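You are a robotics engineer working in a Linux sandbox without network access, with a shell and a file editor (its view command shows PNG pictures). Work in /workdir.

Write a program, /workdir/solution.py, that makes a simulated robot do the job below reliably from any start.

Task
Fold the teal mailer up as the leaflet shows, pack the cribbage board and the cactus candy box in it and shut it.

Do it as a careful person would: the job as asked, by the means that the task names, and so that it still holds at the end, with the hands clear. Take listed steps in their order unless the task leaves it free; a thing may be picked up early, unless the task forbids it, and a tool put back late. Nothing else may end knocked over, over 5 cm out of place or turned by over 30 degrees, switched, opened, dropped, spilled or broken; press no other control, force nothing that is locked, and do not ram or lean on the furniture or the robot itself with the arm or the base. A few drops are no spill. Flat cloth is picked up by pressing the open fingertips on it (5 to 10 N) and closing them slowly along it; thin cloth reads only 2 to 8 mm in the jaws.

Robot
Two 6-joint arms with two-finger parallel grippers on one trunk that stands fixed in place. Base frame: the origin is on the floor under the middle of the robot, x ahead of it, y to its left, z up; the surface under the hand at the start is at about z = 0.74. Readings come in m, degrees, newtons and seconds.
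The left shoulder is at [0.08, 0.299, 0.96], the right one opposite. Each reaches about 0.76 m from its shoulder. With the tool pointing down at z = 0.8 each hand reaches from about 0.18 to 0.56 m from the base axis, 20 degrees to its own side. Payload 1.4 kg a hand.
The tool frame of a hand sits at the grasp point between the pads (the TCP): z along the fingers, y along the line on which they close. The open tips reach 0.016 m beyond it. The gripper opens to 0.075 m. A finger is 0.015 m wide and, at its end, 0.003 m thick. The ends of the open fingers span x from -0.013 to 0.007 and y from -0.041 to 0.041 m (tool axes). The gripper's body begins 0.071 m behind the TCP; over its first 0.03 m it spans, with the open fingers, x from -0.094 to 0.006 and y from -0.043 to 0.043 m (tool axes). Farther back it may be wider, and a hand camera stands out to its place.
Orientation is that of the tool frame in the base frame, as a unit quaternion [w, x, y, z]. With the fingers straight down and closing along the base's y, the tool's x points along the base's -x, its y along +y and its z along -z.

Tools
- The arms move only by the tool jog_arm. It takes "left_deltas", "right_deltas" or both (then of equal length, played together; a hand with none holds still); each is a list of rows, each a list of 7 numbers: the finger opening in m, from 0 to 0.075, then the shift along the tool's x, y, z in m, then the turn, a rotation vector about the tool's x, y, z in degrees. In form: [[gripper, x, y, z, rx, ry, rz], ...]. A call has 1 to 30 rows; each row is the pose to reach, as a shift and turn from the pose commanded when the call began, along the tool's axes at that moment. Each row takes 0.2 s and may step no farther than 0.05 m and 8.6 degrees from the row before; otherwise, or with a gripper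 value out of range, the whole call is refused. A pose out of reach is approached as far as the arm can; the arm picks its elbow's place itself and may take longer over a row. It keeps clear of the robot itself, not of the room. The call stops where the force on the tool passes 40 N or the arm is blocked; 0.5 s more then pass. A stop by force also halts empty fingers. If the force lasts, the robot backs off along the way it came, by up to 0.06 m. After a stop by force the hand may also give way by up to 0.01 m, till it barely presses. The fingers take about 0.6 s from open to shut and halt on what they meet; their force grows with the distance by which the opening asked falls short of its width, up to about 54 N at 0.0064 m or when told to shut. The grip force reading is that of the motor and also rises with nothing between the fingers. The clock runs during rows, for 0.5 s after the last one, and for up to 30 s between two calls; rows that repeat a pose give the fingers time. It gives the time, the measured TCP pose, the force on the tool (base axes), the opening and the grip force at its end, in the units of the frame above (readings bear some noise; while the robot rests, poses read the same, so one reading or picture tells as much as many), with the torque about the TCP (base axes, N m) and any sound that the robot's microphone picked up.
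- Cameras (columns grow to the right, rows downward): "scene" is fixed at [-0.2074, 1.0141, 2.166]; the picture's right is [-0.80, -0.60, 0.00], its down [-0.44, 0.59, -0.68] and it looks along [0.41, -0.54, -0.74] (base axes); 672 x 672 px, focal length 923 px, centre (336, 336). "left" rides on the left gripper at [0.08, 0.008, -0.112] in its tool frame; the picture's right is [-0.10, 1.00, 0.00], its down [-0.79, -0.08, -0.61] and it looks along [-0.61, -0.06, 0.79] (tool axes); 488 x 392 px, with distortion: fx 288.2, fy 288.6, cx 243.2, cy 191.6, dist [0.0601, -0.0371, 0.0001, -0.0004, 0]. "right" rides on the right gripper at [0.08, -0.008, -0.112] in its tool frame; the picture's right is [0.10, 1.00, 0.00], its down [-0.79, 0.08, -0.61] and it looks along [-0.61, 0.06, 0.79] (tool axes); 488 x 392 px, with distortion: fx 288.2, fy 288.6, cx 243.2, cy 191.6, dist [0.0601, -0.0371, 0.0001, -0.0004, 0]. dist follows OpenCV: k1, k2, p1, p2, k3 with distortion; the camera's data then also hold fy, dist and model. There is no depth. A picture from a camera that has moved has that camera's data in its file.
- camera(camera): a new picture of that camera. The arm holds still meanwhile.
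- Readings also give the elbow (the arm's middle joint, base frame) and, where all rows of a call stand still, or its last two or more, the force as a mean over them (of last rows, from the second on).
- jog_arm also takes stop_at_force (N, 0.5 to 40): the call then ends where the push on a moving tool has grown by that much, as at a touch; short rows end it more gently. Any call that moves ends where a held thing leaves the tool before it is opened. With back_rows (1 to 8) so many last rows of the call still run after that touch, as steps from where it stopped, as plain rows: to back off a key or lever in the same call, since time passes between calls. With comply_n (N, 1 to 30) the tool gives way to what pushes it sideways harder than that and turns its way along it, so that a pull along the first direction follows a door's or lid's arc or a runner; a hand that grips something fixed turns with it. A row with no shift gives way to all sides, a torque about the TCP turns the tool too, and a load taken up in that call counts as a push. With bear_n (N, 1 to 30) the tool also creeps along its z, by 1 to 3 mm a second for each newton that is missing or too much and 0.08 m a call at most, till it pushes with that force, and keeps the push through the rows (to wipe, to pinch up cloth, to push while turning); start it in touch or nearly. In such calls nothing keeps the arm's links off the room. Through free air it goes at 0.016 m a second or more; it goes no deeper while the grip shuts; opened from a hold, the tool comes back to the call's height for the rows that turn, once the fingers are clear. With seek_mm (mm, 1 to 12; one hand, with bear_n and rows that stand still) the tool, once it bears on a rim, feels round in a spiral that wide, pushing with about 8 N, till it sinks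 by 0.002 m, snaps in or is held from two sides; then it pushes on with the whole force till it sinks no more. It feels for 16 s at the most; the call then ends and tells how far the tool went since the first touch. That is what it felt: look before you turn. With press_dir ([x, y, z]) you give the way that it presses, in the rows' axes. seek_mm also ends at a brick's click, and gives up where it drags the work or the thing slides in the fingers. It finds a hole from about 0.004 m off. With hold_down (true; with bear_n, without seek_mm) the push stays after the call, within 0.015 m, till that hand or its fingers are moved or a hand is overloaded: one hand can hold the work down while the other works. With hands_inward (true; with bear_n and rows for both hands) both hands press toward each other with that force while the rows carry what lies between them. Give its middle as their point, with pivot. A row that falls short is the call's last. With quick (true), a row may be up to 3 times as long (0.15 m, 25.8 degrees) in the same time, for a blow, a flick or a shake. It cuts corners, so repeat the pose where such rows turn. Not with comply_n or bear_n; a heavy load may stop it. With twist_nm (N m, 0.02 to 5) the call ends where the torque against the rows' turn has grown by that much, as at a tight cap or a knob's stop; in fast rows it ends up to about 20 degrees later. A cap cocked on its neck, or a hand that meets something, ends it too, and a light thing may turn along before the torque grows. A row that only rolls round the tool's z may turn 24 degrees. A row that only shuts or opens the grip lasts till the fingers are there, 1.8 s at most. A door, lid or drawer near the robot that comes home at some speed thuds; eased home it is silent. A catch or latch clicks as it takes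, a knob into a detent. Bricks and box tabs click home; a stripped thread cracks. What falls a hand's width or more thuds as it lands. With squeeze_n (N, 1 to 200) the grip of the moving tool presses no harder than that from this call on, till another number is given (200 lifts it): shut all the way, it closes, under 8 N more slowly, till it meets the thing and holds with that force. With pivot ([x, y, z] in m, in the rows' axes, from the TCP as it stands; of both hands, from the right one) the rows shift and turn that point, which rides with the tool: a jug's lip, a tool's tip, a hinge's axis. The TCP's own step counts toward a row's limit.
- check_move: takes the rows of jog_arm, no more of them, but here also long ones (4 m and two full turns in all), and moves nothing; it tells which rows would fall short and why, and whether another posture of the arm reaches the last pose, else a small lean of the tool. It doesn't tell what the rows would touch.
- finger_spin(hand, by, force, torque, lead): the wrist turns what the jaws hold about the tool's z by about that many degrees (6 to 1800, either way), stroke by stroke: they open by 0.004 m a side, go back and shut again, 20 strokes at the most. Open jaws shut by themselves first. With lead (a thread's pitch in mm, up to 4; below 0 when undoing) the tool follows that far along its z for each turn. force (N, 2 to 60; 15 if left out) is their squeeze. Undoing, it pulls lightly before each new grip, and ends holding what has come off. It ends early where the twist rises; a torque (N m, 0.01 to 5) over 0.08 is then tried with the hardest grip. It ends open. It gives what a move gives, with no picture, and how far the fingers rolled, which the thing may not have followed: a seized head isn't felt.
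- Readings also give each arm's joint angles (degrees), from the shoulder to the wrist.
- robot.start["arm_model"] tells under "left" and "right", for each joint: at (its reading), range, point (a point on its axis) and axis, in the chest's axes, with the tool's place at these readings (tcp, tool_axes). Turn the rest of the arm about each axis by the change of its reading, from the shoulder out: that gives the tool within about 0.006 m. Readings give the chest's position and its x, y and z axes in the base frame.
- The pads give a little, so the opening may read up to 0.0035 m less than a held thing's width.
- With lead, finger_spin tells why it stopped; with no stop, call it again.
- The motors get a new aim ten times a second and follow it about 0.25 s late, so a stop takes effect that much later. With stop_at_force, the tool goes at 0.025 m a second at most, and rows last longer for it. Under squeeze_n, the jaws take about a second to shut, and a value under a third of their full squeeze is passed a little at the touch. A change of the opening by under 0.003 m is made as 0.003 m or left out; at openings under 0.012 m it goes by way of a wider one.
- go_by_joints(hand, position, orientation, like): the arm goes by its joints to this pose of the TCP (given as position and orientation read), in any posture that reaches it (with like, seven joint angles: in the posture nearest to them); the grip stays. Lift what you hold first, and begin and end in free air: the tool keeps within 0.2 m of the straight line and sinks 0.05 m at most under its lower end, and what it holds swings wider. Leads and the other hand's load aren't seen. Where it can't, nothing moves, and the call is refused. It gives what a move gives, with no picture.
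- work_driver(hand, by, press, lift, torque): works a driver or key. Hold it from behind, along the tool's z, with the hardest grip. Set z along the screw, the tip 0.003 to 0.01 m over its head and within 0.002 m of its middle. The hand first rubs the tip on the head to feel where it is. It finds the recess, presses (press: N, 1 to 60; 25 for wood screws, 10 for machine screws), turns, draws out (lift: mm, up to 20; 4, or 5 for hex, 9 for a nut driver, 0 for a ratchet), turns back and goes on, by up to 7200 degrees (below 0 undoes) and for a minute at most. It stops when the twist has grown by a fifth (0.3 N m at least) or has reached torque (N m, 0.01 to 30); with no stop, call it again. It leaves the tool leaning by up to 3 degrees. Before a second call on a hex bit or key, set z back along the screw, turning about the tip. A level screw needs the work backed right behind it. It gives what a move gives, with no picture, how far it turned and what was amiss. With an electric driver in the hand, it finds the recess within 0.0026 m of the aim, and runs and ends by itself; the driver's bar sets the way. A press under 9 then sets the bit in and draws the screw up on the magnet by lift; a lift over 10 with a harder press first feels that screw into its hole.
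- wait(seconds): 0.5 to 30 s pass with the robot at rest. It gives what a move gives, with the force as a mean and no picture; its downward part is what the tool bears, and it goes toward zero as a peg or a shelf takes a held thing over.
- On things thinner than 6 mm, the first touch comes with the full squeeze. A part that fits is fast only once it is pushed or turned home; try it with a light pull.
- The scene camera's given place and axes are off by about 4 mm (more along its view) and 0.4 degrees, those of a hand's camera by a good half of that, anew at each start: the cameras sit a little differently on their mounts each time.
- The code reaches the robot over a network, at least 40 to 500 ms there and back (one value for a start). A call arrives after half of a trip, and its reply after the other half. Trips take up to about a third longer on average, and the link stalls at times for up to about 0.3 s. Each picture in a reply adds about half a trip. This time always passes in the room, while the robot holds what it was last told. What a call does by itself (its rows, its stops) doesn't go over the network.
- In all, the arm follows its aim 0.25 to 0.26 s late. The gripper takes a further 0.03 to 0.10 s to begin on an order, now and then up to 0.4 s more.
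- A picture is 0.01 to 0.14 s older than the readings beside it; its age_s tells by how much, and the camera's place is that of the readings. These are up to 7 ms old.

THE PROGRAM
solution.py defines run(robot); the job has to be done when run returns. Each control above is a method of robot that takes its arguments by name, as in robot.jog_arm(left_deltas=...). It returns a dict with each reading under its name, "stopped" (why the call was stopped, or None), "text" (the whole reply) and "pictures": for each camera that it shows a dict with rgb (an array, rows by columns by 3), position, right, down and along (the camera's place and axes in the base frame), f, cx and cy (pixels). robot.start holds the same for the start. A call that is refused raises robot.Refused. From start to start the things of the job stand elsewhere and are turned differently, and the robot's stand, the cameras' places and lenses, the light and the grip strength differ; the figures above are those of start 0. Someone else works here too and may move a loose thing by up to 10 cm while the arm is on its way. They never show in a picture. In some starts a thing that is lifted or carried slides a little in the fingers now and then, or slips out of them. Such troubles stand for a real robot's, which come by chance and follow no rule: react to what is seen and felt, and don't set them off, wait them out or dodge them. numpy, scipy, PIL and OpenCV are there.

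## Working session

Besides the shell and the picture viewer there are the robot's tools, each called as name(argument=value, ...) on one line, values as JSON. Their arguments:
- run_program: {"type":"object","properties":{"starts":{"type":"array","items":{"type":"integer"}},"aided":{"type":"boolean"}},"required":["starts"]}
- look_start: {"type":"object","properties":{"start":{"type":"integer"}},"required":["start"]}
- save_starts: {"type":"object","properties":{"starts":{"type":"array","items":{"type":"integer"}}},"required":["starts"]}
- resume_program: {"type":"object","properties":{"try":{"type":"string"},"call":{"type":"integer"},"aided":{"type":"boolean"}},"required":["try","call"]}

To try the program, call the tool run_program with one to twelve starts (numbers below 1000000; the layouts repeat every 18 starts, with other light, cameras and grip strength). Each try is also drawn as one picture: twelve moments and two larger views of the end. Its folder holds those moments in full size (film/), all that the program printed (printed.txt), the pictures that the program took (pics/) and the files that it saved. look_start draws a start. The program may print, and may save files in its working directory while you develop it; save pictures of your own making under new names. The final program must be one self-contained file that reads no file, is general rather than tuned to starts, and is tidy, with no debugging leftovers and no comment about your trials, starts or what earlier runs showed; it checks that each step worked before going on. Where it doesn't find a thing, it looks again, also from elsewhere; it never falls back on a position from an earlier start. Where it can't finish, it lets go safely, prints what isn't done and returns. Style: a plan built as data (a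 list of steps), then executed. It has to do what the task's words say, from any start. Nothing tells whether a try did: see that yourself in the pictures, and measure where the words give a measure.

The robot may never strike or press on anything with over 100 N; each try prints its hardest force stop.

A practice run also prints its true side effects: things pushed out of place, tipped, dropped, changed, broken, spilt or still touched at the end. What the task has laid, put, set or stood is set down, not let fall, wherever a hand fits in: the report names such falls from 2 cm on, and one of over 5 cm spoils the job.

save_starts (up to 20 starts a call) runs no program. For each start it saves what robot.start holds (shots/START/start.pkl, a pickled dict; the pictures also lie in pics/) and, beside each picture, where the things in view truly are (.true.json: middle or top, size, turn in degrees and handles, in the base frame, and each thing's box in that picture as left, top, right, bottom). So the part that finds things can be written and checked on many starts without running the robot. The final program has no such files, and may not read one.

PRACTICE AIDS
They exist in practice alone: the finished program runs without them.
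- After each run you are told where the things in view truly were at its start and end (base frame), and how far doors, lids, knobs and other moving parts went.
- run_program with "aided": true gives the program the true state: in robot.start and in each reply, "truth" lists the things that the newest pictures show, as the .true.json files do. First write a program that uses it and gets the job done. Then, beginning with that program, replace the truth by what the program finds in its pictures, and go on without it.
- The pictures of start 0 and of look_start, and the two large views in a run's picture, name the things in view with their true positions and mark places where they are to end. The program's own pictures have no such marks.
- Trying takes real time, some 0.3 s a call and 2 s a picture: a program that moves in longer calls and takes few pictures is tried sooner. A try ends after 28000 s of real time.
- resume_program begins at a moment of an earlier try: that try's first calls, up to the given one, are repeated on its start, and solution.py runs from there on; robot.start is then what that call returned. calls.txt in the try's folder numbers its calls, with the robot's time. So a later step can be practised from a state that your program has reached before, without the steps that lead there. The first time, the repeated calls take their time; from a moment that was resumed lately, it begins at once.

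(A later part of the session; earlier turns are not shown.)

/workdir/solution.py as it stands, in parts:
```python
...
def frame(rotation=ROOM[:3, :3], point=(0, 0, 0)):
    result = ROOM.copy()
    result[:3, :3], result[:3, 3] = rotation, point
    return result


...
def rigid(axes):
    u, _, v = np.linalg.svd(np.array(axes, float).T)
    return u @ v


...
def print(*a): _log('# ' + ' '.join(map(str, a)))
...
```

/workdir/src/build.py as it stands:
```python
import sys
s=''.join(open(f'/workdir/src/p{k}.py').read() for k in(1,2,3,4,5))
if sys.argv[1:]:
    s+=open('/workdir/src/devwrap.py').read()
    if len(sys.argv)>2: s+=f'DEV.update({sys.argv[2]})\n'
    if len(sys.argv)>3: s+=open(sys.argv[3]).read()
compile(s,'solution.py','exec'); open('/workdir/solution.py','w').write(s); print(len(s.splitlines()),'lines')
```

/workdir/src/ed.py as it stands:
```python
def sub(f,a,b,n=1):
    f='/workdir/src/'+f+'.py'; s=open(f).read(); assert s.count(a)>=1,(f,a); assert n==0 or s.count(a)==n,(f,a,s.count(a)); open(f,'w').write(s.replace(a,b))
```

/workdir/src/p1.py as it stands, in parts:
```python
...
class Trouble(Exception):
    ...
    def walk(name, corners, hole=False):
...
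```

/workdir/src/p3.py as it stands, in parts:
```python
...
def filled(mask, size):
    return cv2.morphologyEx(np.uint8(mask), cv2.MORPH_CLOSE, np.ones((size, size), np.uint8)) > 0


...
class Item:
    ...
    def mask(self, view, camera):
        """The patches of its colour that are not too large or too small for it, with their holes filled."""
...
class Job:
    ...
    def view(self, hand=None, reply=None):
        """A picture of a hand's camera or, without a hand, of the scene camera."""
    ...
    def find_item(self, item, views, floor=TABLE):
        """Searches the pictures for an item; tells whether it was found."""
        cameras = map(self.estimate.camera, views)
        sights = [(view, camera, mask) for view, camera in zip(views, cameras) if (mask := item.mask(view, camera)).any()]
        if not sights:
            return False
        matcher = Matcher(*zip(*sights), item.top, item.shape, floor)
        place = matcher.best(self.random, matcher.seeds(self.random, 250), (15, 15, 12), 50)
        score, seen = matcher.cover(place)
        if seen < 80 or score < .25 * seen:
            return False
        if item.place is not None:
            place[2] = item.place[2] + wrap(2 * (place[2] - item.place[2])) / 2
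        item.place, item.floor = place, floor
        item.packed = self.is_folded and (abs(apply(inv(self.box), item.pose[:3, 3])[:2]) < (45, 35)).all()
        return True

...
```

```bash
cd /workdir; python3 src/build.py; awk 'length > 120 {print FILENAME": "FNR": "length}' solution.py; python3 - <<'EOF'
import ast, re, collections
src=open('/workdir/solution.py').read(); tree=ast.parse(src)
words=collections.Counter(re.findall(r'[A-Za-z_]\w*',src))
for n in ast.walk(tree):
    if isinstance(n,(ast.FunctionDef,ast.ClassDef)) and words[n.name]<2: print('unused def',n.name)
    if isinstance(n,(ast.Import,ast.ImportFrom)):
        for a in n.names:
            if words[a.asname or a.name]<2: print('unused import',a.name)
    if isinstance(n,ast.FunctionDef):
        body=collections.Counter(x.id for x in ast.walk(n) if isinstance(x,ast.Name) and isinstance(x.ctx,ast.Load))
        for a in n.args.args:
            if a.arg not in body and a.arg not in('self',): print('unused arg',n.name,a.arg)
        for x in ast.walk(n):
            if isinstance(x,ast.Name) and isinstance(x.ctx,ast.Store) and x.id not in body and x.id!='_': print('unused local',n.name,x.id)
    if isinstance(n,ast.Attribute) and isinstance(n.ctx,ast.Store) and words[n.attr]<2: print('unused attr',n.attr)
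for n in tree.body:
    if isinstance(n,ast.Assign):
        for x in ast.walk(n):
            if isinstance(x,ast.Name) and isinstance(x.ctx,ast.Store) and words[x.id]<2: print('unused const',x.id)
EOF
sed -n 1,125p src/p1.py
```

```text
2294 lines
solution.py: 326: 121
solution.py: 703: 121
solution.py: 1161: 122
unused def run
"""Folds a teal mailer, packs a cribbage board and a candy box in it and shuts it.

The job is the list PLAN at the end of the file. Each step has an action and a test of its result; a step is repeated
until the test holds. The cameras keep one estimate of the mailer's place, its crease angles and the arms' errors.

Lengths are in mm, angles in degrees (joints and the estimate: radians), forces in N. The mailer's frame has its
origin under the middle of the base, x to the right and y toward the lid; a crease is at 0 when flat and at 90 when
shut. A hand's frame is the tool frame moved to the fingertips.
"""
import re
from collections import namedtuple
from functools import lru_cache
from itertools import takewhile

import cv2
import numpy as np
from scipy.ndimage import map_coordinates
from scipy.optimize import minimize
from scipy.spatial.distance import cdist
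from scipy.spatial.transform import Rotation


class Trouble(Exception):
    """Something did not go as planned; the step has to begin again."""


# ---------------------------------------------------------------------------------------------------------- geometry

rad = np.radians
norm = np.linalg.norm
X, Y, Z = np.eye(3)
ROOM = np.eye(4)
TABLE = 740.0


def rot(vector):
    return cv2.Rodrigues(np.asarray(vector, float))[0]


def rotvec(matrix):
    return cv2.Rodrigues(matrix[:3, :3])[0].ravel()


def turn(axis, degrees):
    return rot(rad(degrees) * axis)


def frame(rotation=ROOM[:3, :3], point=(0, 0, 0)):
    result = ROOM.copy()
    result[:3, :3], result[:3, 3] = rotation, point
    return result


def shift(point):
    return frame(point=point)


def twist(values):
    return frame(rot(values[3:]), values[:3])


def inv(pose):
    return frame(pose[:3, :3].T, -pose[:3, :3].T @ pose[:3, 3])


def apply(pose, points):
    return np.asarray(points, float) @ pose[:3, :3].T + pose[:3, 3]


def unit(vectors):
    return vectors / (norm(vectors, axis=-1, keepdims=True) + 1e-12)


def blend(a, b, t):
    return frame(rot(t * rotvec(b @ inv(a))) @ a[:3, :3], (1 - t) * a[:3, 3] + t * b[:3, 3])


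def apart(a, b):
    """Distance and angle between two poses."""
    return np.array([norm(a[:3, 3] - b[:3, 3]), np.degrees(norm(rotvec(b @ inv(a))))])


def wrap(degrees):
    return (degrees + 180) % 360 - 180


def lying(x, y, yaw, z=TABLE):
    return frame(turn(Z, yaw), (x, y, z))


def place_of(pose):
    """x, y and yaw of a pose."""
    return np.array([pose[0, 3], pose[1, 3], np.degrees(np.arctan2(pose[1, 0], pose[0, 0]))])


def block(xs, ys, zs):
    return np.array([(x, y, z) for x in xs for y in ys for z in zs], float)


def rigid(axes):
    u, _, v = np.linalg.svd(np.array(axes, float).T)
    return u @ v


# -------------------------------------------------------------------------------------------------------- the mailer

CARD = 3.0
HALF_LENGTH, HALF_WIDTH, WALL = 88.3, 51.5, 63.1
RIM = HALF_WIDTH + WALL
HOLLOW = block((-78, 78), (-46, 46), (CARD, 55))
Panel = namedtuple('Panel', 'parent pivot axis outline normals limits')


def blank_panels():
    """The flat blank as a tree of convex panels, each hinged on its parent."""
    panels = {}

    def add(name, parent, pivot, axis, outline):
        outline = cv2.convexHull(np.float32(outline))[:, 0].astype(float)
        sides = np.roll(outline, -1, 0) - outline
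        normals = unit(np.c_[sides[:, 1], -sides[:, 0]])
        panels[name] = Panel(parent, np.r_[pivot, CARD / 2], axis, outline, normals, (outline * normals).sum(1))

    def mirrored(half, signs):
        return np.r_[half, np.array(half) * signs]
```

```bash
cd /workdir; sed -n '326p;703p;1161p' solution.py; grep -n "^# ---" solution.py | awk '{print length($0)-index($0,":")": "$0}' | cut -c1-140
```

```text
        self.mount = frame(rigid([picture[k] for k in ('right', 'down', 'along')]), 1000 * np.array(picture['position']))
        maybe = cv2.morphologyEx(np.uint8(filled(maybe & view.table & ~view.hidden, 3)), cv2.MORPH_OPEN, np.ones((3, 3)))
        sights = [(view, camera, mask) for view, camera in zip(views, cameras) if (mask := item.mask(view, camera)).any()]
117: 27:# ---------------------------------------------------------------------------------------------------------- geometry
117: 105:# -------------------------------------------------------------------------------------------------------- the mailer
118: 204:# ---------------------------------------------------------------------------------------------------------- the robot
119: 309:# ------------------------------------------------------------------------------------------------------------ pictures
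119: 488:# -------------------------------------------------------------------------------------------------------- the estimate
117: 646:# ------------------------------------------------------------------------------------------- the table and the items
120: 809:# ------------------------------------------------------------------------------------------------------------ the hands
120: 996:# -------------------------------------------------------------------------------------------------------------- the job
118: 1233:# ------------------------------------------------------------------------------------------------- finding the things
119: 1288:# ---------------------------------------------------------------------------------------------------- moving the items
117: 1439:# ------------------------------------------------------------------------------------------------- sliding the blank
118: 1521:# ------------------------------------------------------------------------------------------------- holding the mailer
117: 1639:# ----------------------------------------------------------------------------------------------- front and back wall
116: 1827:# --------------------------------------------------------------------------------------------------- ears and wings
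120: 1884:# ------------------------------------------------------------------------------------------------------- the side walls
120: 2062:# -------------------------------------------------------------------------------------------------------------- the lid
120: 2186:# ------------------------------------------------------------------------------------------------------------- the plan
```

```bash
cd /workdir; python3 - <<'EOF'
import re
for k in range(1,6):
    p=f'/workdir/src/p{k}.py'; s=open(p).read()
    s=re.sub(r'^# -{20,} (.*)$', lambda m: '# '+'-'*(117-len(m.group(1)))+' '+m.group(1), s, flags=re.M)
    open(p,'w').write(s)
exec(open('/workdir/src/ed.py').read())
sub('p2', """        self.mount = frame(rigid([picture[k] for k in ('right', 'down', 'along')]), 1000 * np.array(picture['position']))
""", """        axes = rigid([picture[key] for key in ('right', 'down', 'along')])
        self.mount = frame(axes, 1000 * np.array(picture['position']))
""")
sub('p3', """        maybe = cv2.morphologyEx(np.uint8(filled(maybe & view.table & ~view.hidden, 3)), cv2.MORPH_OPEN, np.ones((3, 3)))
""", """        maybe = np.uint8(filled(maybe & view.table & ~view.hidden, 3))
        maybe = cv2.morphologyEx(maybe, cv2.MORPH_OPEN, np.ones((3, 3)))
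""")
sub('p3', """        cameras = map(self.estimate.camera, views)
        sights = [(view, camera, mask) for view, camera in zip(views, cameras) if (mask := item.mask(view, camera)).any()]
""", """        pairs = zip(views, map(self.estimate.camera, views))
        sights = [(view, camera, mask) for view, camera in pairs if (mask := item.mask(view, camera)).any()]
""")
EOF
python3 src/build.py; awk 'length > 120 {print FILENAME": "FNR": "length}' solution.py; sed -n 1,150p src/p3.py
```

```text
2296 lines


# ---------------------------------------------------------------------------------------------- the table and the items

def hue(rgb):
    """0 for red to 1 for yellow."""
    return (rgb[..., 1] - rgb[..., 2]) / np.maximum(rgb[..., 0] - rgb[..., 2], 1)


def is_warm(rgb):
    return (rgb[..., 0] > 50) & (rgb[..., 0] > 1.07 * rgb[..., 2]) & (hue(rgb) > .3) & (hue(rgb) < 1.1)


def is_brown(rgb):
    return is_warm(rgb) & (rgb[..., 0] > 1.3 * rgb[..., 2]) & (hue(rgb) < .75)


def is_table(rgb, tint):
    return is_brown(rgb) & (abs(hue(rgb) - tint) < .08)


def filled(mask, size):
    return cv2.morphologyEx(np.uint8(mask), cv2.MORPH_CLOSE, np.ones((size, size), np.uint8)) > 0


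def pale_wood(view):
    """Pixels that are yellower and brighter than the table, or brown in the mailer: all of them, and the sure ones."""
    rgb, table = view.rgb, np.float32(view.table & is_table(view.rgb, view.tint))
    around = cv2.blur(rgb[..., 1] * table, (121, 121)) / (cv2.blur(table, (121, 121)) + 1e-6)
    yellow = is_warm(rgb) & ((hue(rgb) > view.tint + .07) | (rgb[..., 0] > 250)) & (rgb[..., 2] > .4 * rgb[..., 0])
    shaded = view.inside & (rgb[..., 0] > rgb[..., 1]) & (rgb[..., 1] > rgb[..., 2] + 6)
    return (yellow & (rgb[..., 1] > ratio * around) | shaded for ratio in (1.3, 1.45))


def pink(view):
    """Pixels that may be pink, and those that surely are."""
    red, green, blue = np.moveaxis(view.rgb, 2, 0)
    return (red > 1.12 * green + 8) & (blue > green), (red > 1.3 * green + 10) & (blue > 1.12 * green + 3)


class Item:
    """A box-shaped thing to pack. `place` is its x, y and yaw in the room, `floor` the height of its underside."""

    def __init__(self, name, size, colour):
        self.name, self.size, self.colour = name, np.array(size), colour
        self.top, self.shape = ([block(*np.outer(size[:2], (-.5, .5)), zs)] for zs in (size[2:], (0, size[2])))
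        self.place, self.floor, self.packed = None, TABLE, False

    @property
    def pose(self):
        return lying(*self.place, self.floor)

    @property
    def side(self):
        return -1 if self.place[1] > 0 else 1

    def mask(self, view, camera):
        """The patches of its colour that are not too large or too small for it, with their holes filled."""
        maybe, sure = self.colour(view)
        maybe = np.uint8(filled(maybe & view.table & ~view.hidden, 3))
        maybe = cv2.morphologyEx(maybe, cv2.MORPH_OPEN, np.ones((3, 3)))
        mask = np.zeros_like(maybe)
        for border in cv2.findContours(maybe, cv2.RETR_EXTERNAL, cv2.CHAIN_APPROX_SIMPLE)[0]:
            hull = cv2.convexHull(border)
            width, length = sorted(cv2.minAreaRect(np.float32(view.on_plane(camera, hull[:, 0], TABLE + 15)[:, :2]))[1])
            patch = cv2.fillConvexPoly(np.zeros_like(mask), hull, 1)
            if 12 < width < self.size[1] + 45 and length < self.size[0] + 50 and sure[patch > 0].mean() > .15:
                mask |= patch
        return mask > 0

    def distance(self, points):
        return norm(np.maximum(abs(apply(inv(lying(*self.place)), points)[..., :2]) - self.size[:2] / 2, 0), axis=-1)


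def table_edge(tops, places, axis, default):
    """The first place, going outward along an axis of pictures from above, at which the table ends in a long line."""
    order = np.argsort(abs(places - 600 * (axis == 0)))
    votes = seen = np.zeros(len(places) - 6)
    for rgb, sight, table in tops:
        rgb, sight, table = (np.moveaxis(image, axis, 0)[order] for image in (np.log(rgb + 20), sight, table))
        sharp, lasting = norm(rgb[2:-4] - rgb[4:-2], axis=2) > .2, norm(rgb[:-6] - rgb[6:], axis=2) > .25
        clear = table[:-6] & sight[6:]
        votes, seen = votes + (clear & sharp & lasting).sum(1), seen + clear.sum(1)
    ends = places[order][3:-3][(votes > 20) & (votes > .5 * seen)]
    return ends[0] if len(ends) else default


def stand_corner(tops, xs, ys, default):
    """The near left corner of the leaflet's stand: the end of the line where the table meets white card."""
    bare = np.any([table for _, _, table in tops], 0)
    border = []
    for rgb, sight, table in tops:
        white = sight & (rgb.min(2) > .75 * rgb.max(2)) & (rgb.min(2) > 90)
        rows, columns = np.nonzero(table[:-8] & ~white[1:-7] & white[2:-6] & white[3:-5] & ~bare[8:])
        border += list(zip(xs[rows + 2], ys[columns]))
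    if len(border) < 25:
        return default
    border = np.array(border)
    lines = (abs(border @ (1, slope) - x) < 8 for slope in np.arange(-.15, .151, .025) for x in xs)
    foot = border[max(lines, key=np.count_nonzero)]
    foot = foot[(abs(foot[:, 1, None] - foot[:, 1]) < 30).sum(1) > 5]
    foot = foot[foot[:, 1].argsort()]
    foot = max(np.split(foot, np.flatnonzero(np.diff(foot[:, 1]) > 120) + 1), key=len)
    if len(foot) < 20:
        return default
    end = foot[:, 1].max()
    return np.array([np.median(foot[foot[:, 1] > end - 100, 0]) - 5, end + 10.])


class Room:
    """What limits the work: the table's edges, the leaflet's stand and the robot's own shelf."""
    LEAN, STAND_LENGTH = rad(35), 360

    def __init__(self):
        self.front, self.left, self.right = 150, 580, -580
        self.stand = np.array([900., -700])
        self.berth = 0

    def measure(self, views, cameras):
        def tops(xs, ys):
            points = np.stack([*np.meshgrid(xs, ys, indexing='ij'), np.full((len(xs), len(ys)), TABLE)], -1)
            for view, camera in zip(views, cameras):
                rgb, sight = view.from_above(camera, points)
                yield rgb, sight & ~is_teal(rgb), sight & is_table(rgb, view.tint)

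        xs = np.arange(130, 370, 5)
        self.front = table_edge(tops(xs, np.arange(-440, 440, 5)), xs, 0, self.front)
        xs, ys = np.arange(self.front + 20, self.front + 260, 5), np.arange(380, 600, 5)
        self.left = table_edge(tops(xs, ys), ys, 1, self.left)
        self.right = table_edge(tops(xs, -ys), -ys, 1, self.right)
        xs, ys = np.arange(380, 780, 5), np.arange(-600, 200, 5)
        self.stand = stand_corner(list(tops(xs, ys)), xs, ys, self.stand)

    def table_in(self, view, camera):
        """The part of a picture that shows the table top, up to the height of what lies on it."""
        x, y = self.stand
        top = self.STAND_LENGTH * np.array([np.sin(self.LEAN), 0, np.cos(self.LEAN)])
        foot = block((x, x + top[0]), (y, y - 430), [TABLE])
        table = block((self.front, 790), (self.right, self.left), (TABLE, TABLE + 20))
        return view.paint(inv(camera), [table]) > view.paint(inv(camera), [np.r_[foot, foot[:2] + top]])

    def stand_distance(self, points):
        x, z = points[..., 0] - self.stand[0], points[..., 2] - TABLE
        sin, cos = np.sin(self.LEAN), np.cos(self.LEAN)
        gaps = np.stack([z * sin - x * cos, x * sin + z * cos - self.STAND_LENGTH, points[..., 1] - self.stand[1]])
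        return norm(np.maximum(gaps, 0), axis=0) + np.minimum(gaps.max(0), 0)

    def clearance(self, balls):
        shelf = norm(np.maximum(np.maximum(SHELF.min(0) - balls[:, :3], balls[:, :3] - SHELF.max(0)), 0), axis=1)
        shoulders = norm([balls[:, 0] - 80, abs(balls[:, 1]) - 300, np.maximum(abs(balls[:, 2] - 940) - 30, 0)], axis=0)
```

```bash
cd /workdir; python3 src/build.py dev "halt=12"; df -h /workdir | tail -1; du -sh runs ck2
```

```text
2458 lines
/dev/vda        252G   15G   67G  18% /
13G	runs
81M	ck2
```

run_program(starts=[54,55,56,57,58,59,60,61,62,63,64,65], aided=true)

```text
start 54: the program ran to its end; ended at 1305 s after 877 calls; force stops 0; side effects: none; picture: runs/125_start54/film.png
truly, at the start (base frame, m): teal mailer middle [0.438, 0.17, 0.741], turned -80.0 degrees; cribbage board middle [0.697, 0.408, 0.748], turned -89.0 degrees; teal mailer inside top [0.442, 0.17, 0.743], turned -80.0 degrees; cactus candy box middle [0.48, -0.247, 0.749], turned 151.0 degrees; teal mailer left front ear middle [0.339, 0.261, 0.741], turned to -0.0 degrees (shut 90.0, open 0.0); teal mailer left outer wall middle [0.417, 0.288, 0.741], turned to -0.0 degrees (shut 90.0, open 0.0); teal mailer left wall top middle [0.411, 0.322, 0.741], turned to -0.0 degrees (shut 90.0, open 0.0); teal mailer left inner wall middle [0.405, 0.355, 0.741], turned to -0.0 degrees (shut 90.0, open 0.0); teal mailer front wall middle [0.357, 0.155, 0.741], turned to 0.0 degrees (shut 90.0, open 0.0); teal mailer left back ear middle [0.499, 0.29, 0.741], turned to 0.0 degrees (shut 90.0, open 0.0); teal mailer back wall middle [0.52, 0.185, 0.741], turned to -0.0 degrees (shut 90.0, open 0.0); teal mailer right front ear middle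 [0.377, 0.049, 0.741], turned to -0.0 degrees (shut 90.0, open 0.0); teal mailer right outer wall middle [0.46, 0.052, 0.741], turned to -0.0 degrees (shut 90.0, open 0.0); teal mailer left lid wing middle [0.582, 0.298, 0.741], turned to 0.0 degrees (shut 90.0, open 0.0); teal mailer lid middle [0.6, 0.199, 0.741], turned to -0.0 degrees (shut 90.0, open 0.0); teal mailer right back ear middle [0.538, 0.079, 0.741], turned to 0.0 degrees (shut 90.0, open 0.0)
truly, at the end (base frame, m): teal mailer left wall top middle [0.36, 0.136, 0.804], turned to 91.2 degrees (shut 90.0, open 0.0); teal mailer left outer wall middle [0.36, 0.14, 0.773], turned to 89.6 degrees (shut 90.0, open 0.0); teal mailer left inner wall middle [0.36, 0.133, 0.774], turned to 88.1 degrees (shut 90.0, open 0.0); teal mailer left lid wing middle [0.362, 0.128, 0.779], turned to 90.8 degrees (shut 90.0, open 0.0); teal mailer lid middle [0.359, 0.051, 0.802], turned to 91.4 degrees (shut 90.0, open 0.0); teal mailer front wall middle [0.307, 0.052, 0.773], turned to 89.2 degrees (shut 90.0, open 0.0); teal mailer tuck flap middle [0.31, 0.052, 0.772], turned to 88.1 degrees (shut 90.0, open 0.0); teal mailer right wall top middle [0.357, -0.034, 0.804], turned to 90.4 degrees (shut 90.0, open 0.0); teal mailer right outer wall middle [0.357, -0.037, 0.773], turned to 89.6 degrees (shut 90.0, open 0.0); teal mailer back wall middle [0.41, 0.05, 0.773], turned to 91.2 degrees (shut 90.0, open 0.0); teal mailer right inner wall middle [0.357, -0.03, 0.774], turned to 88.9 degrees (shut 90.0, open 0.0); teal mailer right lid wing middle [0.359, -0.026, 0.779], turned to 89.1 degrees (shut 90.0, open 0.0)
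truly, parts that move: teal mailer left front ear turns from 90 (shut) to 0 (open) degrees: -0 at the start, -5.4 to 159.4 on the way, 89.4 at the end; teal mailer left outer wall turns from 90 (shut) to 0 (open) degrees: -0 at the start, -0 to 90.4 on the way, 89.6 at the end; teal mailer left wall top turns from 90 (shut) to 0 (open) degrees: -0 at the start, -0.2 to 99.3 on the way, 91.2 at the end; teal mailer left inner wall turns from 90 (shut) to 0 (open) degrees: -0 at the start, -0 to 109.7 on the way, 88.1 at the end; teal mailer front wall turns from 90 (shut) to 0 (open) degrees: 0 at the start, 0 to 138.7 on the way, 89.2 at the end; teal mailer left back ear turns from 90 (shut) to 0 (open) degrees: 0 at the start, -4.6 to 149.4 on the way, 89.5 at the end; teal mailer back wall turns from 90 (shut) to 0 (open) degrees: -0 at the start, -0.1 to 137.5 on the way, 91.2 at the end; teal mailer right front ear turns from 90 (shut) to 0 (open) degrees: -0 at the start, -5.4 to 152 on the way, 89.4 at the end
DONE
box[358 50 -91] err[-1 -1 0] fr=89 ba=92 li=90 fl=88 lfe=90 lbe=90 lo=89 lt=87(91) li=91(88) lw=92 rfe=90 rbe=90 ro=88 rt=87(90) ri=91 rw=85(89)

start 55: the program ran to its end; ended at 1121 s after 991 calls; force stops 0; side effects: none; picture: runs/125_start55/film.png
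truly, at the start (base frame, m): teal mailer middle [0.398, -0.004, 0.741], turned -119.0 degrees; cribbage board middle [0.611, 0.167, 0.748], turned 176.0 degrees; teal mailer inside top [0.401, -0.006, 0.743], turned -119.0 degrees; cactus candy box middle [0.41, -0.442, 0.749], turned 29.0 degrees; teal mailer right inner wall middle [0.306, -0.17, 0.741], turned to -0.0 degrees (shut 90.0, open 0.0); teal mailer right wall top middle [0.323, -0.14, 0.741], turned to -0.0 degrees (shut 90.0, open 0.0); teal mailer right outer wall middle [0.34, -0.109, 0.741], turned to -0.0 degrees (shut 90.0, open 0.0); teal mailer right back ear middle [0.417, -0.138, 0.741], turned to 0.0 degrees (shut 90.0, open 0.0); teal mailer right front ear middle [0.274, -0.059, 0.741], turned to -0.0 degrees (shut 90.0, open 0.0); teal mailer right lid wing middle [0.493, -0.172, 0.741], turned to 0.0 degrees (shut 90.0, open 0.0); teal mailer back wall middle [0.471, -0.045, 0.741], turned to -0.0 degrees (shut 90.0, open 0.0); teal mailer lid middle [0.542, -0.084, 0.741], turned to -0.0 degrees (shut 90.0, open 0.0); teal mailer front wall middle [0.325, 0.036, 0.741], turned to 0.0 degrees (shut 90.0, open 0.0); teal mailer tuck flap middle [0.61, -0.122, 0.741], turned to -0.0 degrees (shut 90.0, open 0.0); teal mailer left front ear middle [0.379, 0.129, 0.741], turned to -0.0 degrees (shut 90.0, open 0.0); teal mailer left back ear middle [0.521, 0.05, 0.741], turned to 0.0 degrees (shut 90.0, open 0.0)
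truly, at the end (base frame, m): teal mailer left wall top middle [0.367, 0.134, 0.804], turned to 92.0 degrees (shut 90.0, open 0.0); teal mailer left outer wall middle [0.367, 0.138, 0.773], turned to 89.6 degrees (shut 90.0, open 0.0); teal mailer left lid wing middle [0.368, 0.127, 0.779], turned to 89.1 degrees (shut 90.0, open 0.0); teal mailer left inner wall middle [0.366, 0.131, 0.774], turned to 87.4 degrees (shut 90.0, open 0.0); teal mailer lid middle [0.365, 0.049, 0.802], turned to 91.4 degrees (shut 90.0, open 0.0); teal mailer right wall top middle [0.362, -0.036, 0.805], turned to 90.2 degrees (shut 90.0, open 0.0); teal mailer front wall middle [0.312, 0.051, 0.773], turned to 89.2 degrees (shut 90.0, open 0.0); teal mailer tuck flap middle [0.315, 0.051, 0.772], turned to 88.2 degrees (shut 90.0, open 0.0); teal mailer right outer wall middle [0.362, -0.039, 0.773], turned to 89.6 degrees (shut 90.0, open 0.0); teal mailer right inner wall middle [0.362, -0.032, 0.774], turned to 89.1 degrees (shut 90.0, open 0.0); teal mailer right lid wing middle [0.364, -0.028, 0.779], turned to 89.0 degrees (shut 90.0, open 0.0); teal mailer back wall middle [0.415, 0.048, 0.773], turned to 91.2 degrees (shut 90.0, open 0.0); mailer leaflet middle [0.694, -0.424, 0.873], turned -83.0 degrees
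truly, parts that move: teal mailer right inner wall turns from 90 (shut) to 0 (open) degrees: -0 at the start, -0.1 to 109.9 on the way, 89.1 at the end; teal mailer right wall top turns from 90 (shut) to 0 (open) degrees: -0 at the start, -0.1 to 91.5 on the way, 90.2 at the end; teal mailer right outer wall turns from 90 (shut) to 0 (open) degrees: -0 at the start, -0.1 to 90.4 on the way, 89.6 at the end; teal mailer right back ear turns from 90 (shut) to 0 (open) degrees: 0 at the start, -4.9 to 148 on the way, 89.5 at the end; teal mailer right front ear turns from 90 (shut) to 0 (open) degrees: -0 at the start, -5 to 151.7 on the way, 89.4 at the end; teal mailer right lid wing turns from 90 (shut) to 0 (open) degrees: 0 at the start, 0 to 149.6 on the way, 89 at the end; teal mailer back wall turns from 90 (shut) to 0 (open) degrees: -0 at the start, -0 to 138.1 on the way, 91.2 at the end; teal mailer lid turns from 90 (shut) to 0 (open) degrees: -0 at the start, -4 to 91.5 on the way, 91.4 at the end
DONE
box[365 48 -91] err[1 -1 1] fr=89 ba=93 li=90 fl=86 lfe=90 lbe=90 lo=89 lt=87(92) li=91(87) lw=90 rfe=90 rbe=90 ro=89 rt=86(90) ri=91 rw=88

start 56: the program ran to its end; ended at 961 s after 852 calls; force stops 0; side effects: none; picture: runs/125_start56/film.png
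truly, at the start (base frame, m): teal mailer middle [0.257, 0.151, 0.741], turned -120.0 degrees; cribbage board middle [0.412, 0.395, 0.748], turned 127.0 degrees; teal mailer inside top [0.261, 0.149, 0.743], turned -120.0 degrees; cactus candy box middle [0.37, -0.272, 0.749], turned -40.0 degrees; teal mailer right back ear middle [0.274, 0.017, 0.741], turned to 0.0 degrees (shut 90.0, open 0.0); teal mailer left inner wall middle [0.351, 0.314, 0.741], turned to -0.0 degrees (shut 90.0, open 0.0); teal mailer left wall top middle [0.334, 0.285, 0.741], turned to -0.0 degrees (shut 90.0, open 0.0); teal mailer right lid wing middle [0.349, -0.018, 0.741], turned to 0.0 degrees (shut 90.0, open 0.0); teal mailer left outer wall middle [0.317, 0.255, 0.741], turned to -0.0 degrees (shut 90.0, open 0.0); teal mailer right wall top middle [0.18, 0.016, 0.741], turned to -0.0 degrees (shut 90.0, open 0.0); teal mailer right outer wall middle [0.197, 0.047, 0.741], turned to -0.0 degrees (shut 90.0, open 0.0); teal mailer right inner wall middle [0.163, -0.013, 0.741], turned to -0.0 degrees (shut 90.0, open 0.0); teal mailer left front ear middle [0.24, 0.285, 0.741], turned to -0.0 degrees (shut 90.0, open 0.0); teal mailer back wall middle [0.329, 0.109, 0.741], turned to -0.0 degrees (shut 90.0, open 0.0); teal mailer left back ear middle [0.381, 0.203, 0.741], turned to 0.0 degrees (shut 90.0, open 0.0); teal mailer lid middle [0.4, 0.069, 0.741], turned to -0.0 degrees (shut 90.0, open 0.0)
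truly, at the end (base frame, m): teal mailer left wall top middle [0.377, 0.136, 0.804], turned to 93.7 degrees (shut 90.0, open 0.0); teal mailer left outer wall middle [0.377, 0.139, 0.773], turned to 89.6 degrees (shut 90.0, open 0.0); teal mailer left lid wing middle [0.379, 0.128, 0.779], turned to 89.8 degrees (shut 90.0, open 0.0); teal mailer left inner wall middle [0.377, 0.132, 0.773], turned to 85.6 degrees (shut 90.0, open 0.0); teal mailer lid middle [0.375, 0.051, 0.802], turned to 91.4 degrees (shut 90.0, open 0.0); teal mailer front wall middle [0.323, 0.052, 0.773], turned to 89.2 degrees (shut 90.0, open 0.0); mailer leaflet middle [0.589, -0.275, 0.873], turned -90.0 degrees; teal mailer tuck flap middle [0.326, 0.052, 0.772], turned to 88.1 degrees (shut 90.0, open 0.0); teal mailer right wall top middle [0.373, -0.034, 0.805], turned to 89.3 degrees (shut 90.0, open 0.0); teal mailer right outer wall middle [0.373, -0.038, 0.773], turned to 89.6 degrees (shut 90.0, open 0.0); teal mailer right inner wall middle [0.373, -0.03, 0.774], turned to 90.0 degrees (shut 90.0, open 0.0); teal mailer right lid wing middle [0.375, -0.026, 0.779], turned to 89.7 degrees (shut 90.0, open 0.0); teal mailer back wall middle [0.426, 0.05, 0.773], turned to 91.2 degrees (shut 90.0, open 0.0)
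truly, parts that move: teal mailer right back ear turns from 90 (shut) to 0 (open) degrees: 0 at the start, -5.2 to 147.1 on the way, 89.4 at the end; teal mailer left inner wall turns from 90 (shut) to 0 (open) degrees: -0 at the start, -0 to 99.1 on the way, 85.6 at the end; teal mailer left wall top turns from 90 (shut) to 0 (open) degrees: -0 at the start, -0.2 to 99.2 on the way, 93.7 at the end; teal mailer right lid wing turns from 90 (shut) to 0 (open) degrees: 0 at the start, -0.1 to 151.4 on the way, 89.7 at the end; teal mailer left outer wall turns from 90 (shut) to 0 (open) degrees: -0 at the start, -0 to 90.4 on the way, 89.6 at the end; teal mailer right wall top turns from 90 (shut) to 0 (open) degrees: -0 at the start, -0 to 91.3 on the way, 89.3 at the end; teal mailer right outer wall turns from 90 (shut) to 0 (open) degrees: -0 at the start, -0.4 to 90.4 on the way, 89.6 at the end; teal mailer right inner wall turns from 90 (shut) to 0 (open) degrees: -0 at the start, -0.1 to 110.5 on the way, 90 at the end
DONE
box[375 49 -92] err[0 -2 -1] fr=89 ba=93 li=90 fl=86 lfe=90 lbe=90 lo=89 lt=87(94) li=91(86) lw=90 rfe=90 rbe=90 ro=90 rt=85(89) ri=91 rw=88

start 57: the program ran to its end; ended at 1186 s after 1028 calls; force stops 0; side effects: none; picture: runs/125_start57/film.png
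truly, at the start (base frame, m): teal mailer middle [0.34, 0.192, 0.741], turned -153.0 degrees; cribbage board middle [0.514, 0.361, 0.748], turned -156.0 degrees; teal mailer inside top [0.342, 0.188, 0.743], turned -153.0 degrees; cactus candy box middle [0.28, -0.259, 0.749], turned 154.0 degrees; teal mailer front wall middle [0.303, 0.266, 0.741], turned to 0.0 degrees (shut 90.0, open 0.0); teal mailer right front ear middle [0.207, 0.216, 0.741], turned to -0.0 degrees (shut 90.0, open 0.0); teal mailer left front ear middle [0.399, 0.313, 0.741], turned to -0.0 degrees (shut 90.0, open 0.0); teal mailer right outer wall middle [0.233, 0.138, 0.741], turned to -0.0 degrees (shut 90.0, open 0.0); teal mailer left outer wall middle [0.447, 0.246, 0.741], turned to -0.0 degrees (shut 90.0, open 0.0); mailer leaflet middle [0.577, -0.32, 0.873], turned -93.0 degrees; teal mailer back wall middle [0.377, 0.118, 0.741], turned to -0.0 degrees (shut 90.0, open 0.0); teal mailer right wall top middle [0.202, 0.122, 0.741], turned to -0.0 degrees (shut 90.0, open 0.0); teal mailer left wall top middle [0.478, 0.262, 0.741], turned to -0.0 degrees (shut 90.0, open 0.0); teal mailer right back ear middle [0.281, 0.071, 0.741], turned to 0.0 degrees (shut 90.0, open 0.0); teal mailer left back ear middle [0.473, 0.168, 0.741], turned to 0.0 degrees (shut 90.0, open 0.0); teal mailer right inner wall middle [0.171, 0.107, 0.741], turned to -0.0 degrees (shut 90.0, open 0.0)
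truly, at the end (base frame, m): teal mailer left wall top middle [0.368, 0.14, 0.804], turned to 91.6 degrees (shut 90.0, open 0.0); teal mailer left outer wall middle [0.368, 0.144, 0.773], turned to 89.6 degrees (shut 90.0, open 0.0); teal mailer left lid wing middle [0.369, 0.132, 0.779], turned to 89.8 degrees (shut 90.0, open 0.0); teal mailer left inner wall middle [0.368, 0.136, 0.774], turned to 87.7 degrees (shut 90.0, open 0.0); teal mailer lid middle [0.365, 0.055, 0.802], turned to 91.4 degrees (shut 90.0, open 0.0); teal mailer front wall middle [0.312, 0.058, 0.773], turned to 89.2 degrees (shut 90.0, open 0.0); teal mailer tuck flap middle [0.315, 0.057, 0.772], turned to 88.1 degrees (shut 90.0, open 0.0); mailer leaflet middle [0.577, -0.32, 0.873], turned -93.0 degrees; teal mailer right wall top middle [0.36, -0.03, 0.805], turned to 89.5 degrees (shut 90.0, open 0.0); teal mailer right outer wall middle [0.36, -0.033, 0.773], turned to 89.6 degrees (shut 90.0, open 0.0); teal mailer back wall middle [0.415, 0.053, 0.773], turned to 91.2 degrees (shut 90.0, open 0.0); teal mailer right inner wall middle [0.361, -0.026, 0.774], turned to 89.8 degrees (shut 90.0, open 0.0); teal mailer right lid wing middle [0.362, -0.021, 0.779], turned to 90.9 degrees (shut 90.0, open 0.0)
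truly, parts that move: teal mailer front wall turns from 90 (shut) to 0 (open) degrees: 0 at the start, 0 to 137.7 on the way, 89.2 at the end; teal mailer right front ear turns from 90 (shut) to 0 (open) degrees: -0 at the start, -3.9 to 154.4 on the way, 89.4 at the end; teal mailer left front ear turns from 90 (shut) to 0 (open) degrees: -0 at the start, -3.9 to 154.9 on the way, 89.4 at the end; teal mailer right outer wall turns from 90 (shut) to 0 (open) degrees: -0 at the start, -0.1 to 90.4 on the way, 89.6 at the end; teal mailer left outer wall turns from 90 (shut) to 0 (open) degrees: -0 at the start, -0 to 90.4 on the way, 89.6 at the end; teal mailer back wall turns from 90 (shut) to 0 (open) degrees: -0 at the start, -0.1 to 138.6 on the way, 91.2 at the end; teal mailer right wall top turns from 90 (shut) to 0 (open) degrees: -0 at the start, -0.1 to 90.9 on the way, 89.5 at the end; teal mailer left wall top turns from 90 (shut) to 0 (open) degrees: -0 at the start, -0.1 to 99.4 on the way, 91.6 at the end
DONE
box[368 53 -92] err[4 -2 1] fr=90 ba=92 li=91 fl=86 lfe=90 lbe=89 lo=89 lt=87(92) li=91(88) lw=90 rfe=90 rbe=90 ro=90 rt=85(90) ri=91 rw=96(91)

start 58: the program ran to its end; ended at 1073 s after 854 calls; force stops 0; side effects: none; picture: runs/125_start58/film.png
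truly, at the start (base frame, m): teal mailer middle [0.313, 0.138, 0.741], turned -118.0 degrees; cribbage board middle [0.38, 0.414, 0.748], turned -111.0 degrees; teal mailer inside top [0.317, 0.137, 0.743], turned -118.0 degrees; cactus candy box middle [0.4, -0.275, 0.749], turned 27.0 degrees; teal mailer left front ear middle [0.292, 0.272, 0.741], turned to -0.0 degrees (shut 90.0, open 0.0); teal mailer left outer wall middle [0.37, 0.244, 0.741], turned to -0.0 degrees (shut 90.0, open 0.0); teal mailer left wall top middle [0.387, 0.275, 0.741], turned to -0.0 degrees (shut 90.0, open 0.0); teal mailer front wall middle [0.241, 0.178, 0.741], turned to 0.0 degrees (shut 90.0, open 0.0); teal mailer left inner wall middle [0.403, 0.305, 0.741], turned to -0.0 degrees (shut 90.0, open 0.0); teal mailer left back ear middle [0.436, 0.195, 0.741], turned to 0.0 degrees (shut 90.0, open 0.0); teal mailer back wall middle [0.387, 0.099, 0.741], turned to -0.0 degrees (shut 90.0, open 0.0); mailer leaflet middle [0.613, -0.265, 0.873], turned -84.0 degrees; teal mailer right outer wall middle [0.257, 0.033, 0.741], turned to -0.0 degrees (shut 90.0, open 0.0); teal mailer left lid wing middle [0.505, 0.149, 0.741], turned to 0.0 degrees (shut 90.0, open 0.0); teal mailer right back ear middle [0.334, 0.005, 0.741], turned to 0.0 degrees (shut 90.0, open 0.0); teal mailer right wall top middle [0.24, 0.002, 0.741], turned to -0.0 degrees (shut 90.0, open 0.0)
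truly, at the end (base frame, m): teal mailer left wall top middle [0.349, 0.124, 0.804], turned to 93.8 degrees (shut 90.0, open 0.0); teal mailer left outer wall middle [0.349, 0.128, 0.773], turned to 89.6 degrees (shut 90.0, open 0.0); teal mailer left lid wing middle [0.35, 0.116, 0.779], turned to 89.0 degrees (shut 90.0, open 0.0); teal mailer left inner wall middle [0.349, 0.12, 0.773], turned to 85.6 degrees (shut 90.0, open 0.0); teal mailer lid middle [0.35, 0.039, 0.802], turned to 91.4 degrees (shut 90.0, open 0.0); teal mailer front wall middle [0.297, 0.039, 0.773], turned to 89.2 degrees (shut 90.0, open 0.0); teal mailer tuck flap middle [0.3, 0.039, 0.772], turned to 88.2 degrees (shut 90.0, open 0.0); teal mailer right wall top middle [0.35, -0.046, 0.804], turned to 91.8 degrees (shut 90.0, open 0.0); teal mailer back wall middle [0.4, 0.039, 0.773], turned to 91.2 degrees (shut 90.0, open 0.0); teal mailer right outer wall middle [0.35, -0.05, 0.773], turned to 89.6 degrees (shut 90.0, open 0.0); teal mailer right inner wall middle [0.35, -0.042, 0.774], turned to 87.5 degrees (shut 90.0, open 0.0); teal mailer right lid wing middle [0.351, -0.038, 0.779], turned to 91.0 degrees (shut 90.0, open 0.0); mailer leaflet middle [0.613, -0.265, 0.873], turned -84.0 degrees
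truly, parts that move: teal mailer left front ear turns from 90 (shut) to 0 (open) degrees: -0 at the start, -6.4 to 163.6 on the way, 89.4 at the end; teal mailer left outer wall turns from 90 (shut) to 0 (open) degrees: -0 at the start, -0 to 90.4 on the way, 89.6 at the end; teal mailer left wall top turns from 90 (shut) to 0 (open) degrees: -0 at the start, -0.2 to 99.5 on the way, 93.8 at the end; teal mailer front wall turns from 90 (shut) to 0 (open) degrees: 0 at the start, 0 to 139.2 on the way, 89.2 at the end; teal mailer left inner wall turns from 90 (shut) to 0 (open) degrees: -0 at the start, -0 to 109.3 on the way, 85.6 at the end; teal mailer left back ear turns from 90 (shut) to 0 (open) degrees: 0 at the start, -7.4 to 144.9 on the way, 89.5 at the end; teal mailer back wall turns from 90 (shut) to 0 (open) degrees: -0 at the start, -0.1 to 138.2 on the way, 91.2 at the end; teal mailer right outer wall turns from 90 (shut) to 0 (open) degrees: -0 at the start, -0.1 to 90.4 on the way, 89.6 at the end
DONE
box[352 54 -89] err[3 15 1] fr=89 ba=93 li=90 fl=86 lfe=90 lbe=90 lo=89 lt=87(94) li=91(86) lw=83(89) rfe=90 rbe=90 ro=90 rt=86(92) ri=91(88) rw=89

start 59: the program ran to its end; ended at 1477 s after 951 calls; force stops 0; side effects: none; picture: runs/125_start59/film.png
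truly, at the start (base frame, m): teal mailer middle [0.484, 0.18, 0.741], turned 169.0 degrees; cribbage board middle [0.334, 0.357, 0.748], turned -169.0 degrees; teal mailer inside top [0.483, 0.176, 0.743], turned 169.0 degrees; cactus candy box middle [0.335, -0.272, 0.749], turned -49.0 degrees; teal mailer right wall top middle [0.332, 0.21, 0.741], turned to -0.0 degrees (shut 90.0, open 0.0); teal mailer right inner wall middle [0.298, 0.216, 0.741], turned to -0.0 degrees (shut 90.0, open 0.0); teal mailer right outer wall middle [0.366, 0.203, 0.741], turned to -0.0 degrees (shut 90.0, open 0.0); teal mailer right front ear middle [0.394, 0.281, 0.741], turned to -0.0 degrees (shut 90.0, open 0.0); teal mailer right back ear middle [0.362, 0.12, 0.741], turned to 0.0 degrees (shut 90.0, open 0.0); teal mailer right lid wing middle [0.354, 0.038, 0.741], turned to 0.0 degrees (shut 90.0, open 0.0); teal mailer tuck flap middle [0.437, -0.058, 0.741], turned to -0.0 degrees (shut 90.0, open 0.0); teal mailer front wall middle [0.499, 0.261, 0.741], turned to 0.0 degrees (shut 90.0, open 0.0); teal mailer back wall middle [0.468, 0.098, 0.741], turned to -0.0 degrees (shut 90.0, open 0.0); teal mailer lid middle [0.452, 0.018, 0.741], turned to -0.0 degrees (shut 90.0, open 0.0); teal mailer left front ear middle [0.605, 0.239, 0.741], turned to -0.0 degrees (shut 90.0, open 0.0); teal mailer left outer wall middle [0.601, 0.157, 0.741], turned to -0.0 degrees (shut 90.0, open 0.0)
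truly, at the end (base frame, m): teal mailer left wall top middle [0.36, 0.135, 0.804], turned to 91.7 degrees (shut 90.0, open 0.0); teal mailer left outer wall middle [0.36, 0.138, 0.773], turned to 89.6 degrees (shut 90.0, open 0.0); teal mailer left inner wall middle [0.36, 0.131, 0.774], turned to 87.6 degrees (shut 90.0, open 0.0); teal mailer left lid wing middle [0.361, 0.126, 0.779], turned to 92.0 degrees (shut 90.0, open 0.0); teal mailer lid middle [0.358, 0.049, 0.802], turned to 91.4 degrees (shut 90.0, open 0.0); mailer leaflet middle [0.571, -0.388, 0.873], turned -79.0 degrees; teal mailer right wall top middle [0.356, -0.036, 0.804], turned to 91.1 degrees (shut 90.0, open 0.0); teal mailer front wall middle [0.306, 0.051, 0.773], turned to 89.2 degrees (shut 90.0, open 0.0); teal mailer tuck flap middle [0.309, 0.051, 0.772], turned to 88.2 degrees (shut 90.0, open 0.0); teal mailer right outer wall middle [0.356, -0.039, 0.773], turned to 89.6 degrees (shut 90.0, open 0.0); teal mailer right inner wall middle [0.356, -0.032, 0.774], turned to 88.3 degrees (shut 90.0, open 0.0); teal mailer right lid wing middle [0.358, -0.027, 0.779], turned to 91.6 degrees (shut 90.0, open 0.0); teal mailer back wall middle [0.409, 0.048, 0.773], turned to 91.2 degrees (shut 90.0, open 0.0)
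truly, parts that move: teal mailer right wall top turns from 90 (shut) to 0 (open) degrees: -0 at the start, -0.1 to 92.2 on the way, 91.1 at the end; teal mailer right inner wall turns from 90 (shut) to 0 (open) degrees: -0 at the start, -0.2 to 108.4 on the way, 88.3 at the end; teal mailer right outer wall turns from 90 (shut) to 0 (open) degrees: -0 at the start, -0 to 90.4 on the way, 89.6 at the end; teal mailer right front ear turns from 90 (shut) to 0 (open) degrees: -0 at the start, -4.5 to 153.6 on the way, 89.5 at the end; teal mailer right back ear turns from 90 (shut) to 0 (open) degrees: 0 at the start, -4.8 to 151.4 on the way, 89.4 at the end; teal mailer right lid wing turns from 90 (shut) to 0 (open) degrees: 0 at the start, -0.1 to 154.2 on the way, 91.6 at the end; teal mailer tuck flap turns from 90 (shut) to 0 (open) degrees: -0 at the start, -0 to 131.7 on the way, 88.2 at the end; teal mailer front wall turns from 90 (shut) to 0 (open) degrees: 0 at the start, 0 to 138.1 on the way, 89.2 at the end
DONE
box[360 49 -92] err[2 -0 -1] fr=89 ba=93 li=91 fl=86 lfe=90 lbe=90 lo=90 lt=86(92) li=91(88) lw=92 rfe=90 rbe=90 ro=90 rt=86(91) ri=91(88) rw=89

start 60: the program ran to its end; ended at 1076 s after 992 calls; force stops 0; side effects: none; picture: runs/125_start60/film.png
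truly, at the start (base frame, m): teal mailer middle [0.421, 0.165, 0.741], turned -108.0 degrees; cribbage board middle [0.591, 0.437, 0.748], turned -14.0 degrees; teal mailer inside top [0.425, 0.164, 0.743], turned -108.0 degrees; cactus candy box middle [0.407, -0.287, 0.749], turned 177.0 degrees; teal mailer left front ear middle [0.376, 0.293, 0.741], turned to -0.0 degrees (shut 90.0, open 0.0); mailer leaflet middle [0.645, -0.3, 0.873], turned -84.0 degrees; teal mailer left inner wall middle [0.479, 0.345, 0.741], turned to -0.0 degrees (shut 90.0, open 0.0); teal mailer left wall top middle [0.468, 0.313, 0.741], turned to -0.0 degrees (shut 90.0, open 0.0); teal mailer left outer wall middle [0.458, 0.28, 0.741], turned to -0.0 degrees (shut 90.0, open 0.0); teal mailer front wall middle [0.343, 0.191, 0.741], turned to 0.0 degrees (shut 90.0, open 0.0); teal mailer right inner wall middle [0.364, -0.014, 0.741], turned to -0.0 degrees (shut 90.0, open 0.0)
truly, at the end (base frame, m): teal mailer left wall top middle [0.371, 0.142, 0.804], turned to 93.9 degrees (shut 90.0, open 0.0); teal mailer left outer wall middle [0.371, 0.145, 0.773], turned to 89.6 degrees (shut 90.0, open 0.0); teal mailer left lid wing middle [0.372, 0.134, 0.779], turned to 89.1 degrees (shut 90.0, open 0.0); teal mailer left inner wall middle [0.371, 0.138, 0.773], turned to 85.5 degrees (shut 90.0, open 0.0); teal mailer lid middle [0.368, 0.057, 0.802], turned to 91.4 degrees (shut 90.0, open 0.0); teal mailer front wall middle [0.316, 0.059, 0.773], turned to 89.2 degrees (shut 90.0, open 0.0); teal mailer tuck flap middle [0.319, 0.059, 0.772], turned to 88.2 degrees (shut 90.0, open 0.0); teal mailer right wall top middle [0.364, -0.028, 0.804], turned to 93.4 degrees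 (shut 90.0, open 0.0); teal mailer right outer wall middle [0.364, -0.032, 0.773], turned to 89.6 degrees (shut 90.0, open 0.0); teal mailer back wall middle [0.418, 0.055, 0.773], turned to 91.2 degrees (shut 90.0, open 0.0); teal mailer right inner wall middle [0.364, -0.024, 0.773], turned to 86.0 degrees (shut 90.0, open 0.0); teal mailer right lid wing middle [0.366, -0.019, 0.779], turned to 91.7 degrees (shut 90.0, open 0.0); mailer leaflet middle [0.645, -0.3, 0.873], turned -84.0 degrees
truly, parts that move: teal mailer left front ear turns from 90 (shut) to 0 (open) degrees: -0 at the start, -5.1 to 149.1 on the way, 89.4 at the end; teal mailer left inner wall turns from 90 (shut) to 0 (open) degrees: -0 at the start, -0 to 109.4 on the way, 85.5 at the end; teal mailer left wall top turns from 90 (shut) to 0 (open) degrees: -0 at the start, -0.1 to 99 on the way, 93.9 at the end; teal mailer left outer wall turns from 90 (shut) to 0 (open) degrees: -0 at the start, -0 to 90.4 on the way, 89.6 at the end; teal mailer front wall turns from 90 (shut) to 0 (open) degrees: 0 at the start, 0 to 138.5 on the way, 89.2 at the end; teal mailer right inner wall turns from 90 (shut) to 0 (open) degrees: -0 at the start, -0.1 to 109.1 on the way, 86 at the end; teal mailer left back ear turns from 90 (shut) to 0 (open) degrees: 0 at the start, -7.6 to 144.7 on the way, 89.5 at the end; teal mailer right front ear turns from 90 (shut) to 0 (open) degrees: -0 at the start, -5.1 to 156.5 on the way, 89.5 at the end
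DONE
box[366 52 -92] err[-2 -5 -0] fr=89 ba=93 li=90 fl=82(88) lfe=90 lbe=90 lo=90 lt=87(94) li=91(86) lw=89 rfe=90 rbe=90 ro=90 rt=85(93) ri=91(86) rw=92

start 61: the program ran to its end; ended at 989 s after 929 calls; force stops 1, the hardest at 40 N; side effects: none; picture: runs/125_start61/film.png
truly, at the start (base frame, m): teal mailer middle [0.396, 0.101, 0.741], turned -64.0 degrees; cribbage board middle [0.625, 0.33, 0.748], turned -161.0 degrees; cactus candy box middle [0.344, -0.185, 0.749], turned 25.0 degrees; teal mailer right front ear middle [0.369, -0.031, 0.741], turned to -0.0 degrees (shut 90.0, open 0.0); teal mailer front wall middle [0.321, 0.065, 0.741], turned to 0.0 degrees (shut 90.0, open 0.0); teal mailer right outer wall middle [0.448, -0.007, 0.741], turned to -0.0 degrees (shut 90.0, open 0.0); teal mailer left front ear middle [0.276, 0.163, 0.741], turned to -0.0 degrees (shut 90.0, open 0.0); teal mailer right wall top middle [0.463, -0.038, 0.741], turned to -0.0 degrees (shut 90.0, open 0.0); teal mailer right inner wall middle [0.478, -0.069, 0.741], turned to -0.0 degrees (shut 90.0, open 0.0); teal mailer left outer wall middle [0.344, 0.209, 0.741], turned to -0.0 degrees (shut 90.0, open 0.0); teal mailer right back ear middle [0.516, 0.04, 0.741], turned to 0.0 degrees (shut 90.0, open 0.0); teal mailer back wall middle [0.471, 0.138, 0.741], turned to -0.0 degrees (shut 90.0, open 0.0); teal mailer left wall top middle [0.328, 0.241, 0.741], turned to -0.0 degrees (shut 90.0, open 0.0); teal mailer left inner wall middle [0.314, 0.271, 0.741], turned to -0.0 degrees (shut 90.0, open 0.0); teal mailer left back ear middle [0.422, 0.234, 0.741], turned to 0.0 degrees (shut 90.0, open 0.0); teal mailer right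 lid wing middle [0.587, 0.083, 0.741], turned to 0.0 degrees (shut 90.0, open 0.0)
truly, at the end (base frame, m): teal mailer left wall top middle [0.363, 0.133, 0.804], turned to 91.5 degrees (shut 90.0, open 0.0); teal mailer left outer wall middle [0.364, 0.136, 0.773], turned to 89.6 degrees (shut 90.0, open 0.0); teal mailer left lid wing middle [0.365, 0.125, 0.779], turned to 89.2 degrees (shut 90.0, open 0.0); teal mailer left inner wall middle [0.363, 0.129, 0.774], turned to 87.8 degrees (shut 90.0, open 0.0); teal mailer lid middle [0.361, 0.047, 0.802], turned to 91.4 degrees (shut 90.0, open 0.0); teal mailer front wall middle [0.309, 0.049, 0.773], turned to 89.2 degrees (shut 90.0, open 0.0); teal mailer tuck flap middle [0.312, 0.049, 0.772], turned to 88.2 degrees (shut 90.0, open 0.0); teal mailer right wall top middle [0.358, -0.038, 0.805], turned to 89.4 degrees (shut 90.0, open 0.0); teal mailer right outer wall middle [0.358, -0.041, 0.773], turned to 89.6 degrees (shut 90.0, open 0.0); teal mailer right inner wall middle [0.359, -0.034, 0.774], turned to 89.9 degrees (shut 90.0, open 0.0); teal mailer right lid wing middle [0.36, -0.029, 0.779], turned to 91.2 degrees (shut 90.0, open 0.0); teal mailer back wall middle [0.412, 0.046, 0.773], turned to 91.2 degrees (shut 90.0, open 0.0); mailer leaflet middle [0.68, -0.23, 0.873], turned -85.0 degrees
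truly, parts that move: teal mailer right front ear turns from 90 (shut) to 0 (open) degrees: -0 at the start, -5.2 to 157.1 on the way, 89.5 at the end; teal mailer front wall turns from 90 (shut) to 0 (open) degrees: 0 at the start, 0 to 138.5 on the way, 89.2 at the end; teal mailer right outer wall turns from 90 (shut) to 0 (open) degrees: -0 at the start, -0.4 to 90.4 on the way, 89.6 at the end; teal mailer left front ear turns from 90 (shut) to 0 (open) degrees: -0 at the start, -5.2 to 156.5 on the way, 89.4 at the end; teal mailer right wall top turns from 90 (shut) to 0 (open) degrees: -0 at the start, -0 to 91 on the way, 89.4 at the end; teal mailer right inner wall turns from 90 (shut) to 0 (open) degrees: -0 at the start, -0.1 to 109.6 on the way, 89.9 at the end; teal mailer left outer wall turns from 90 (shut) to 0 (open) degrees: -0 at the start, -0 to 90.4 on the way, 89.6 at the end; teal mailer right back ear turns from 90 (shut) to 0 (open) degrees: 0 at the start, -5.9 to 152.9 on the way, 89.4 at the end
DONE
box[363 50 -91] err[2 3 1] fr=89 ba=92 li=90 fl=86 lfe=90 lbe=90 lo=89 lt=87(92) li=91(88) lw=90 rfe=90 rbe=90 ro=90 rt=85(89) ri=91 rw=96(91)

start 62: the program ran to its end; ended at 988 s after 885 calls; force stops 0; side effects: none; picture: runs/125_start62/film.png
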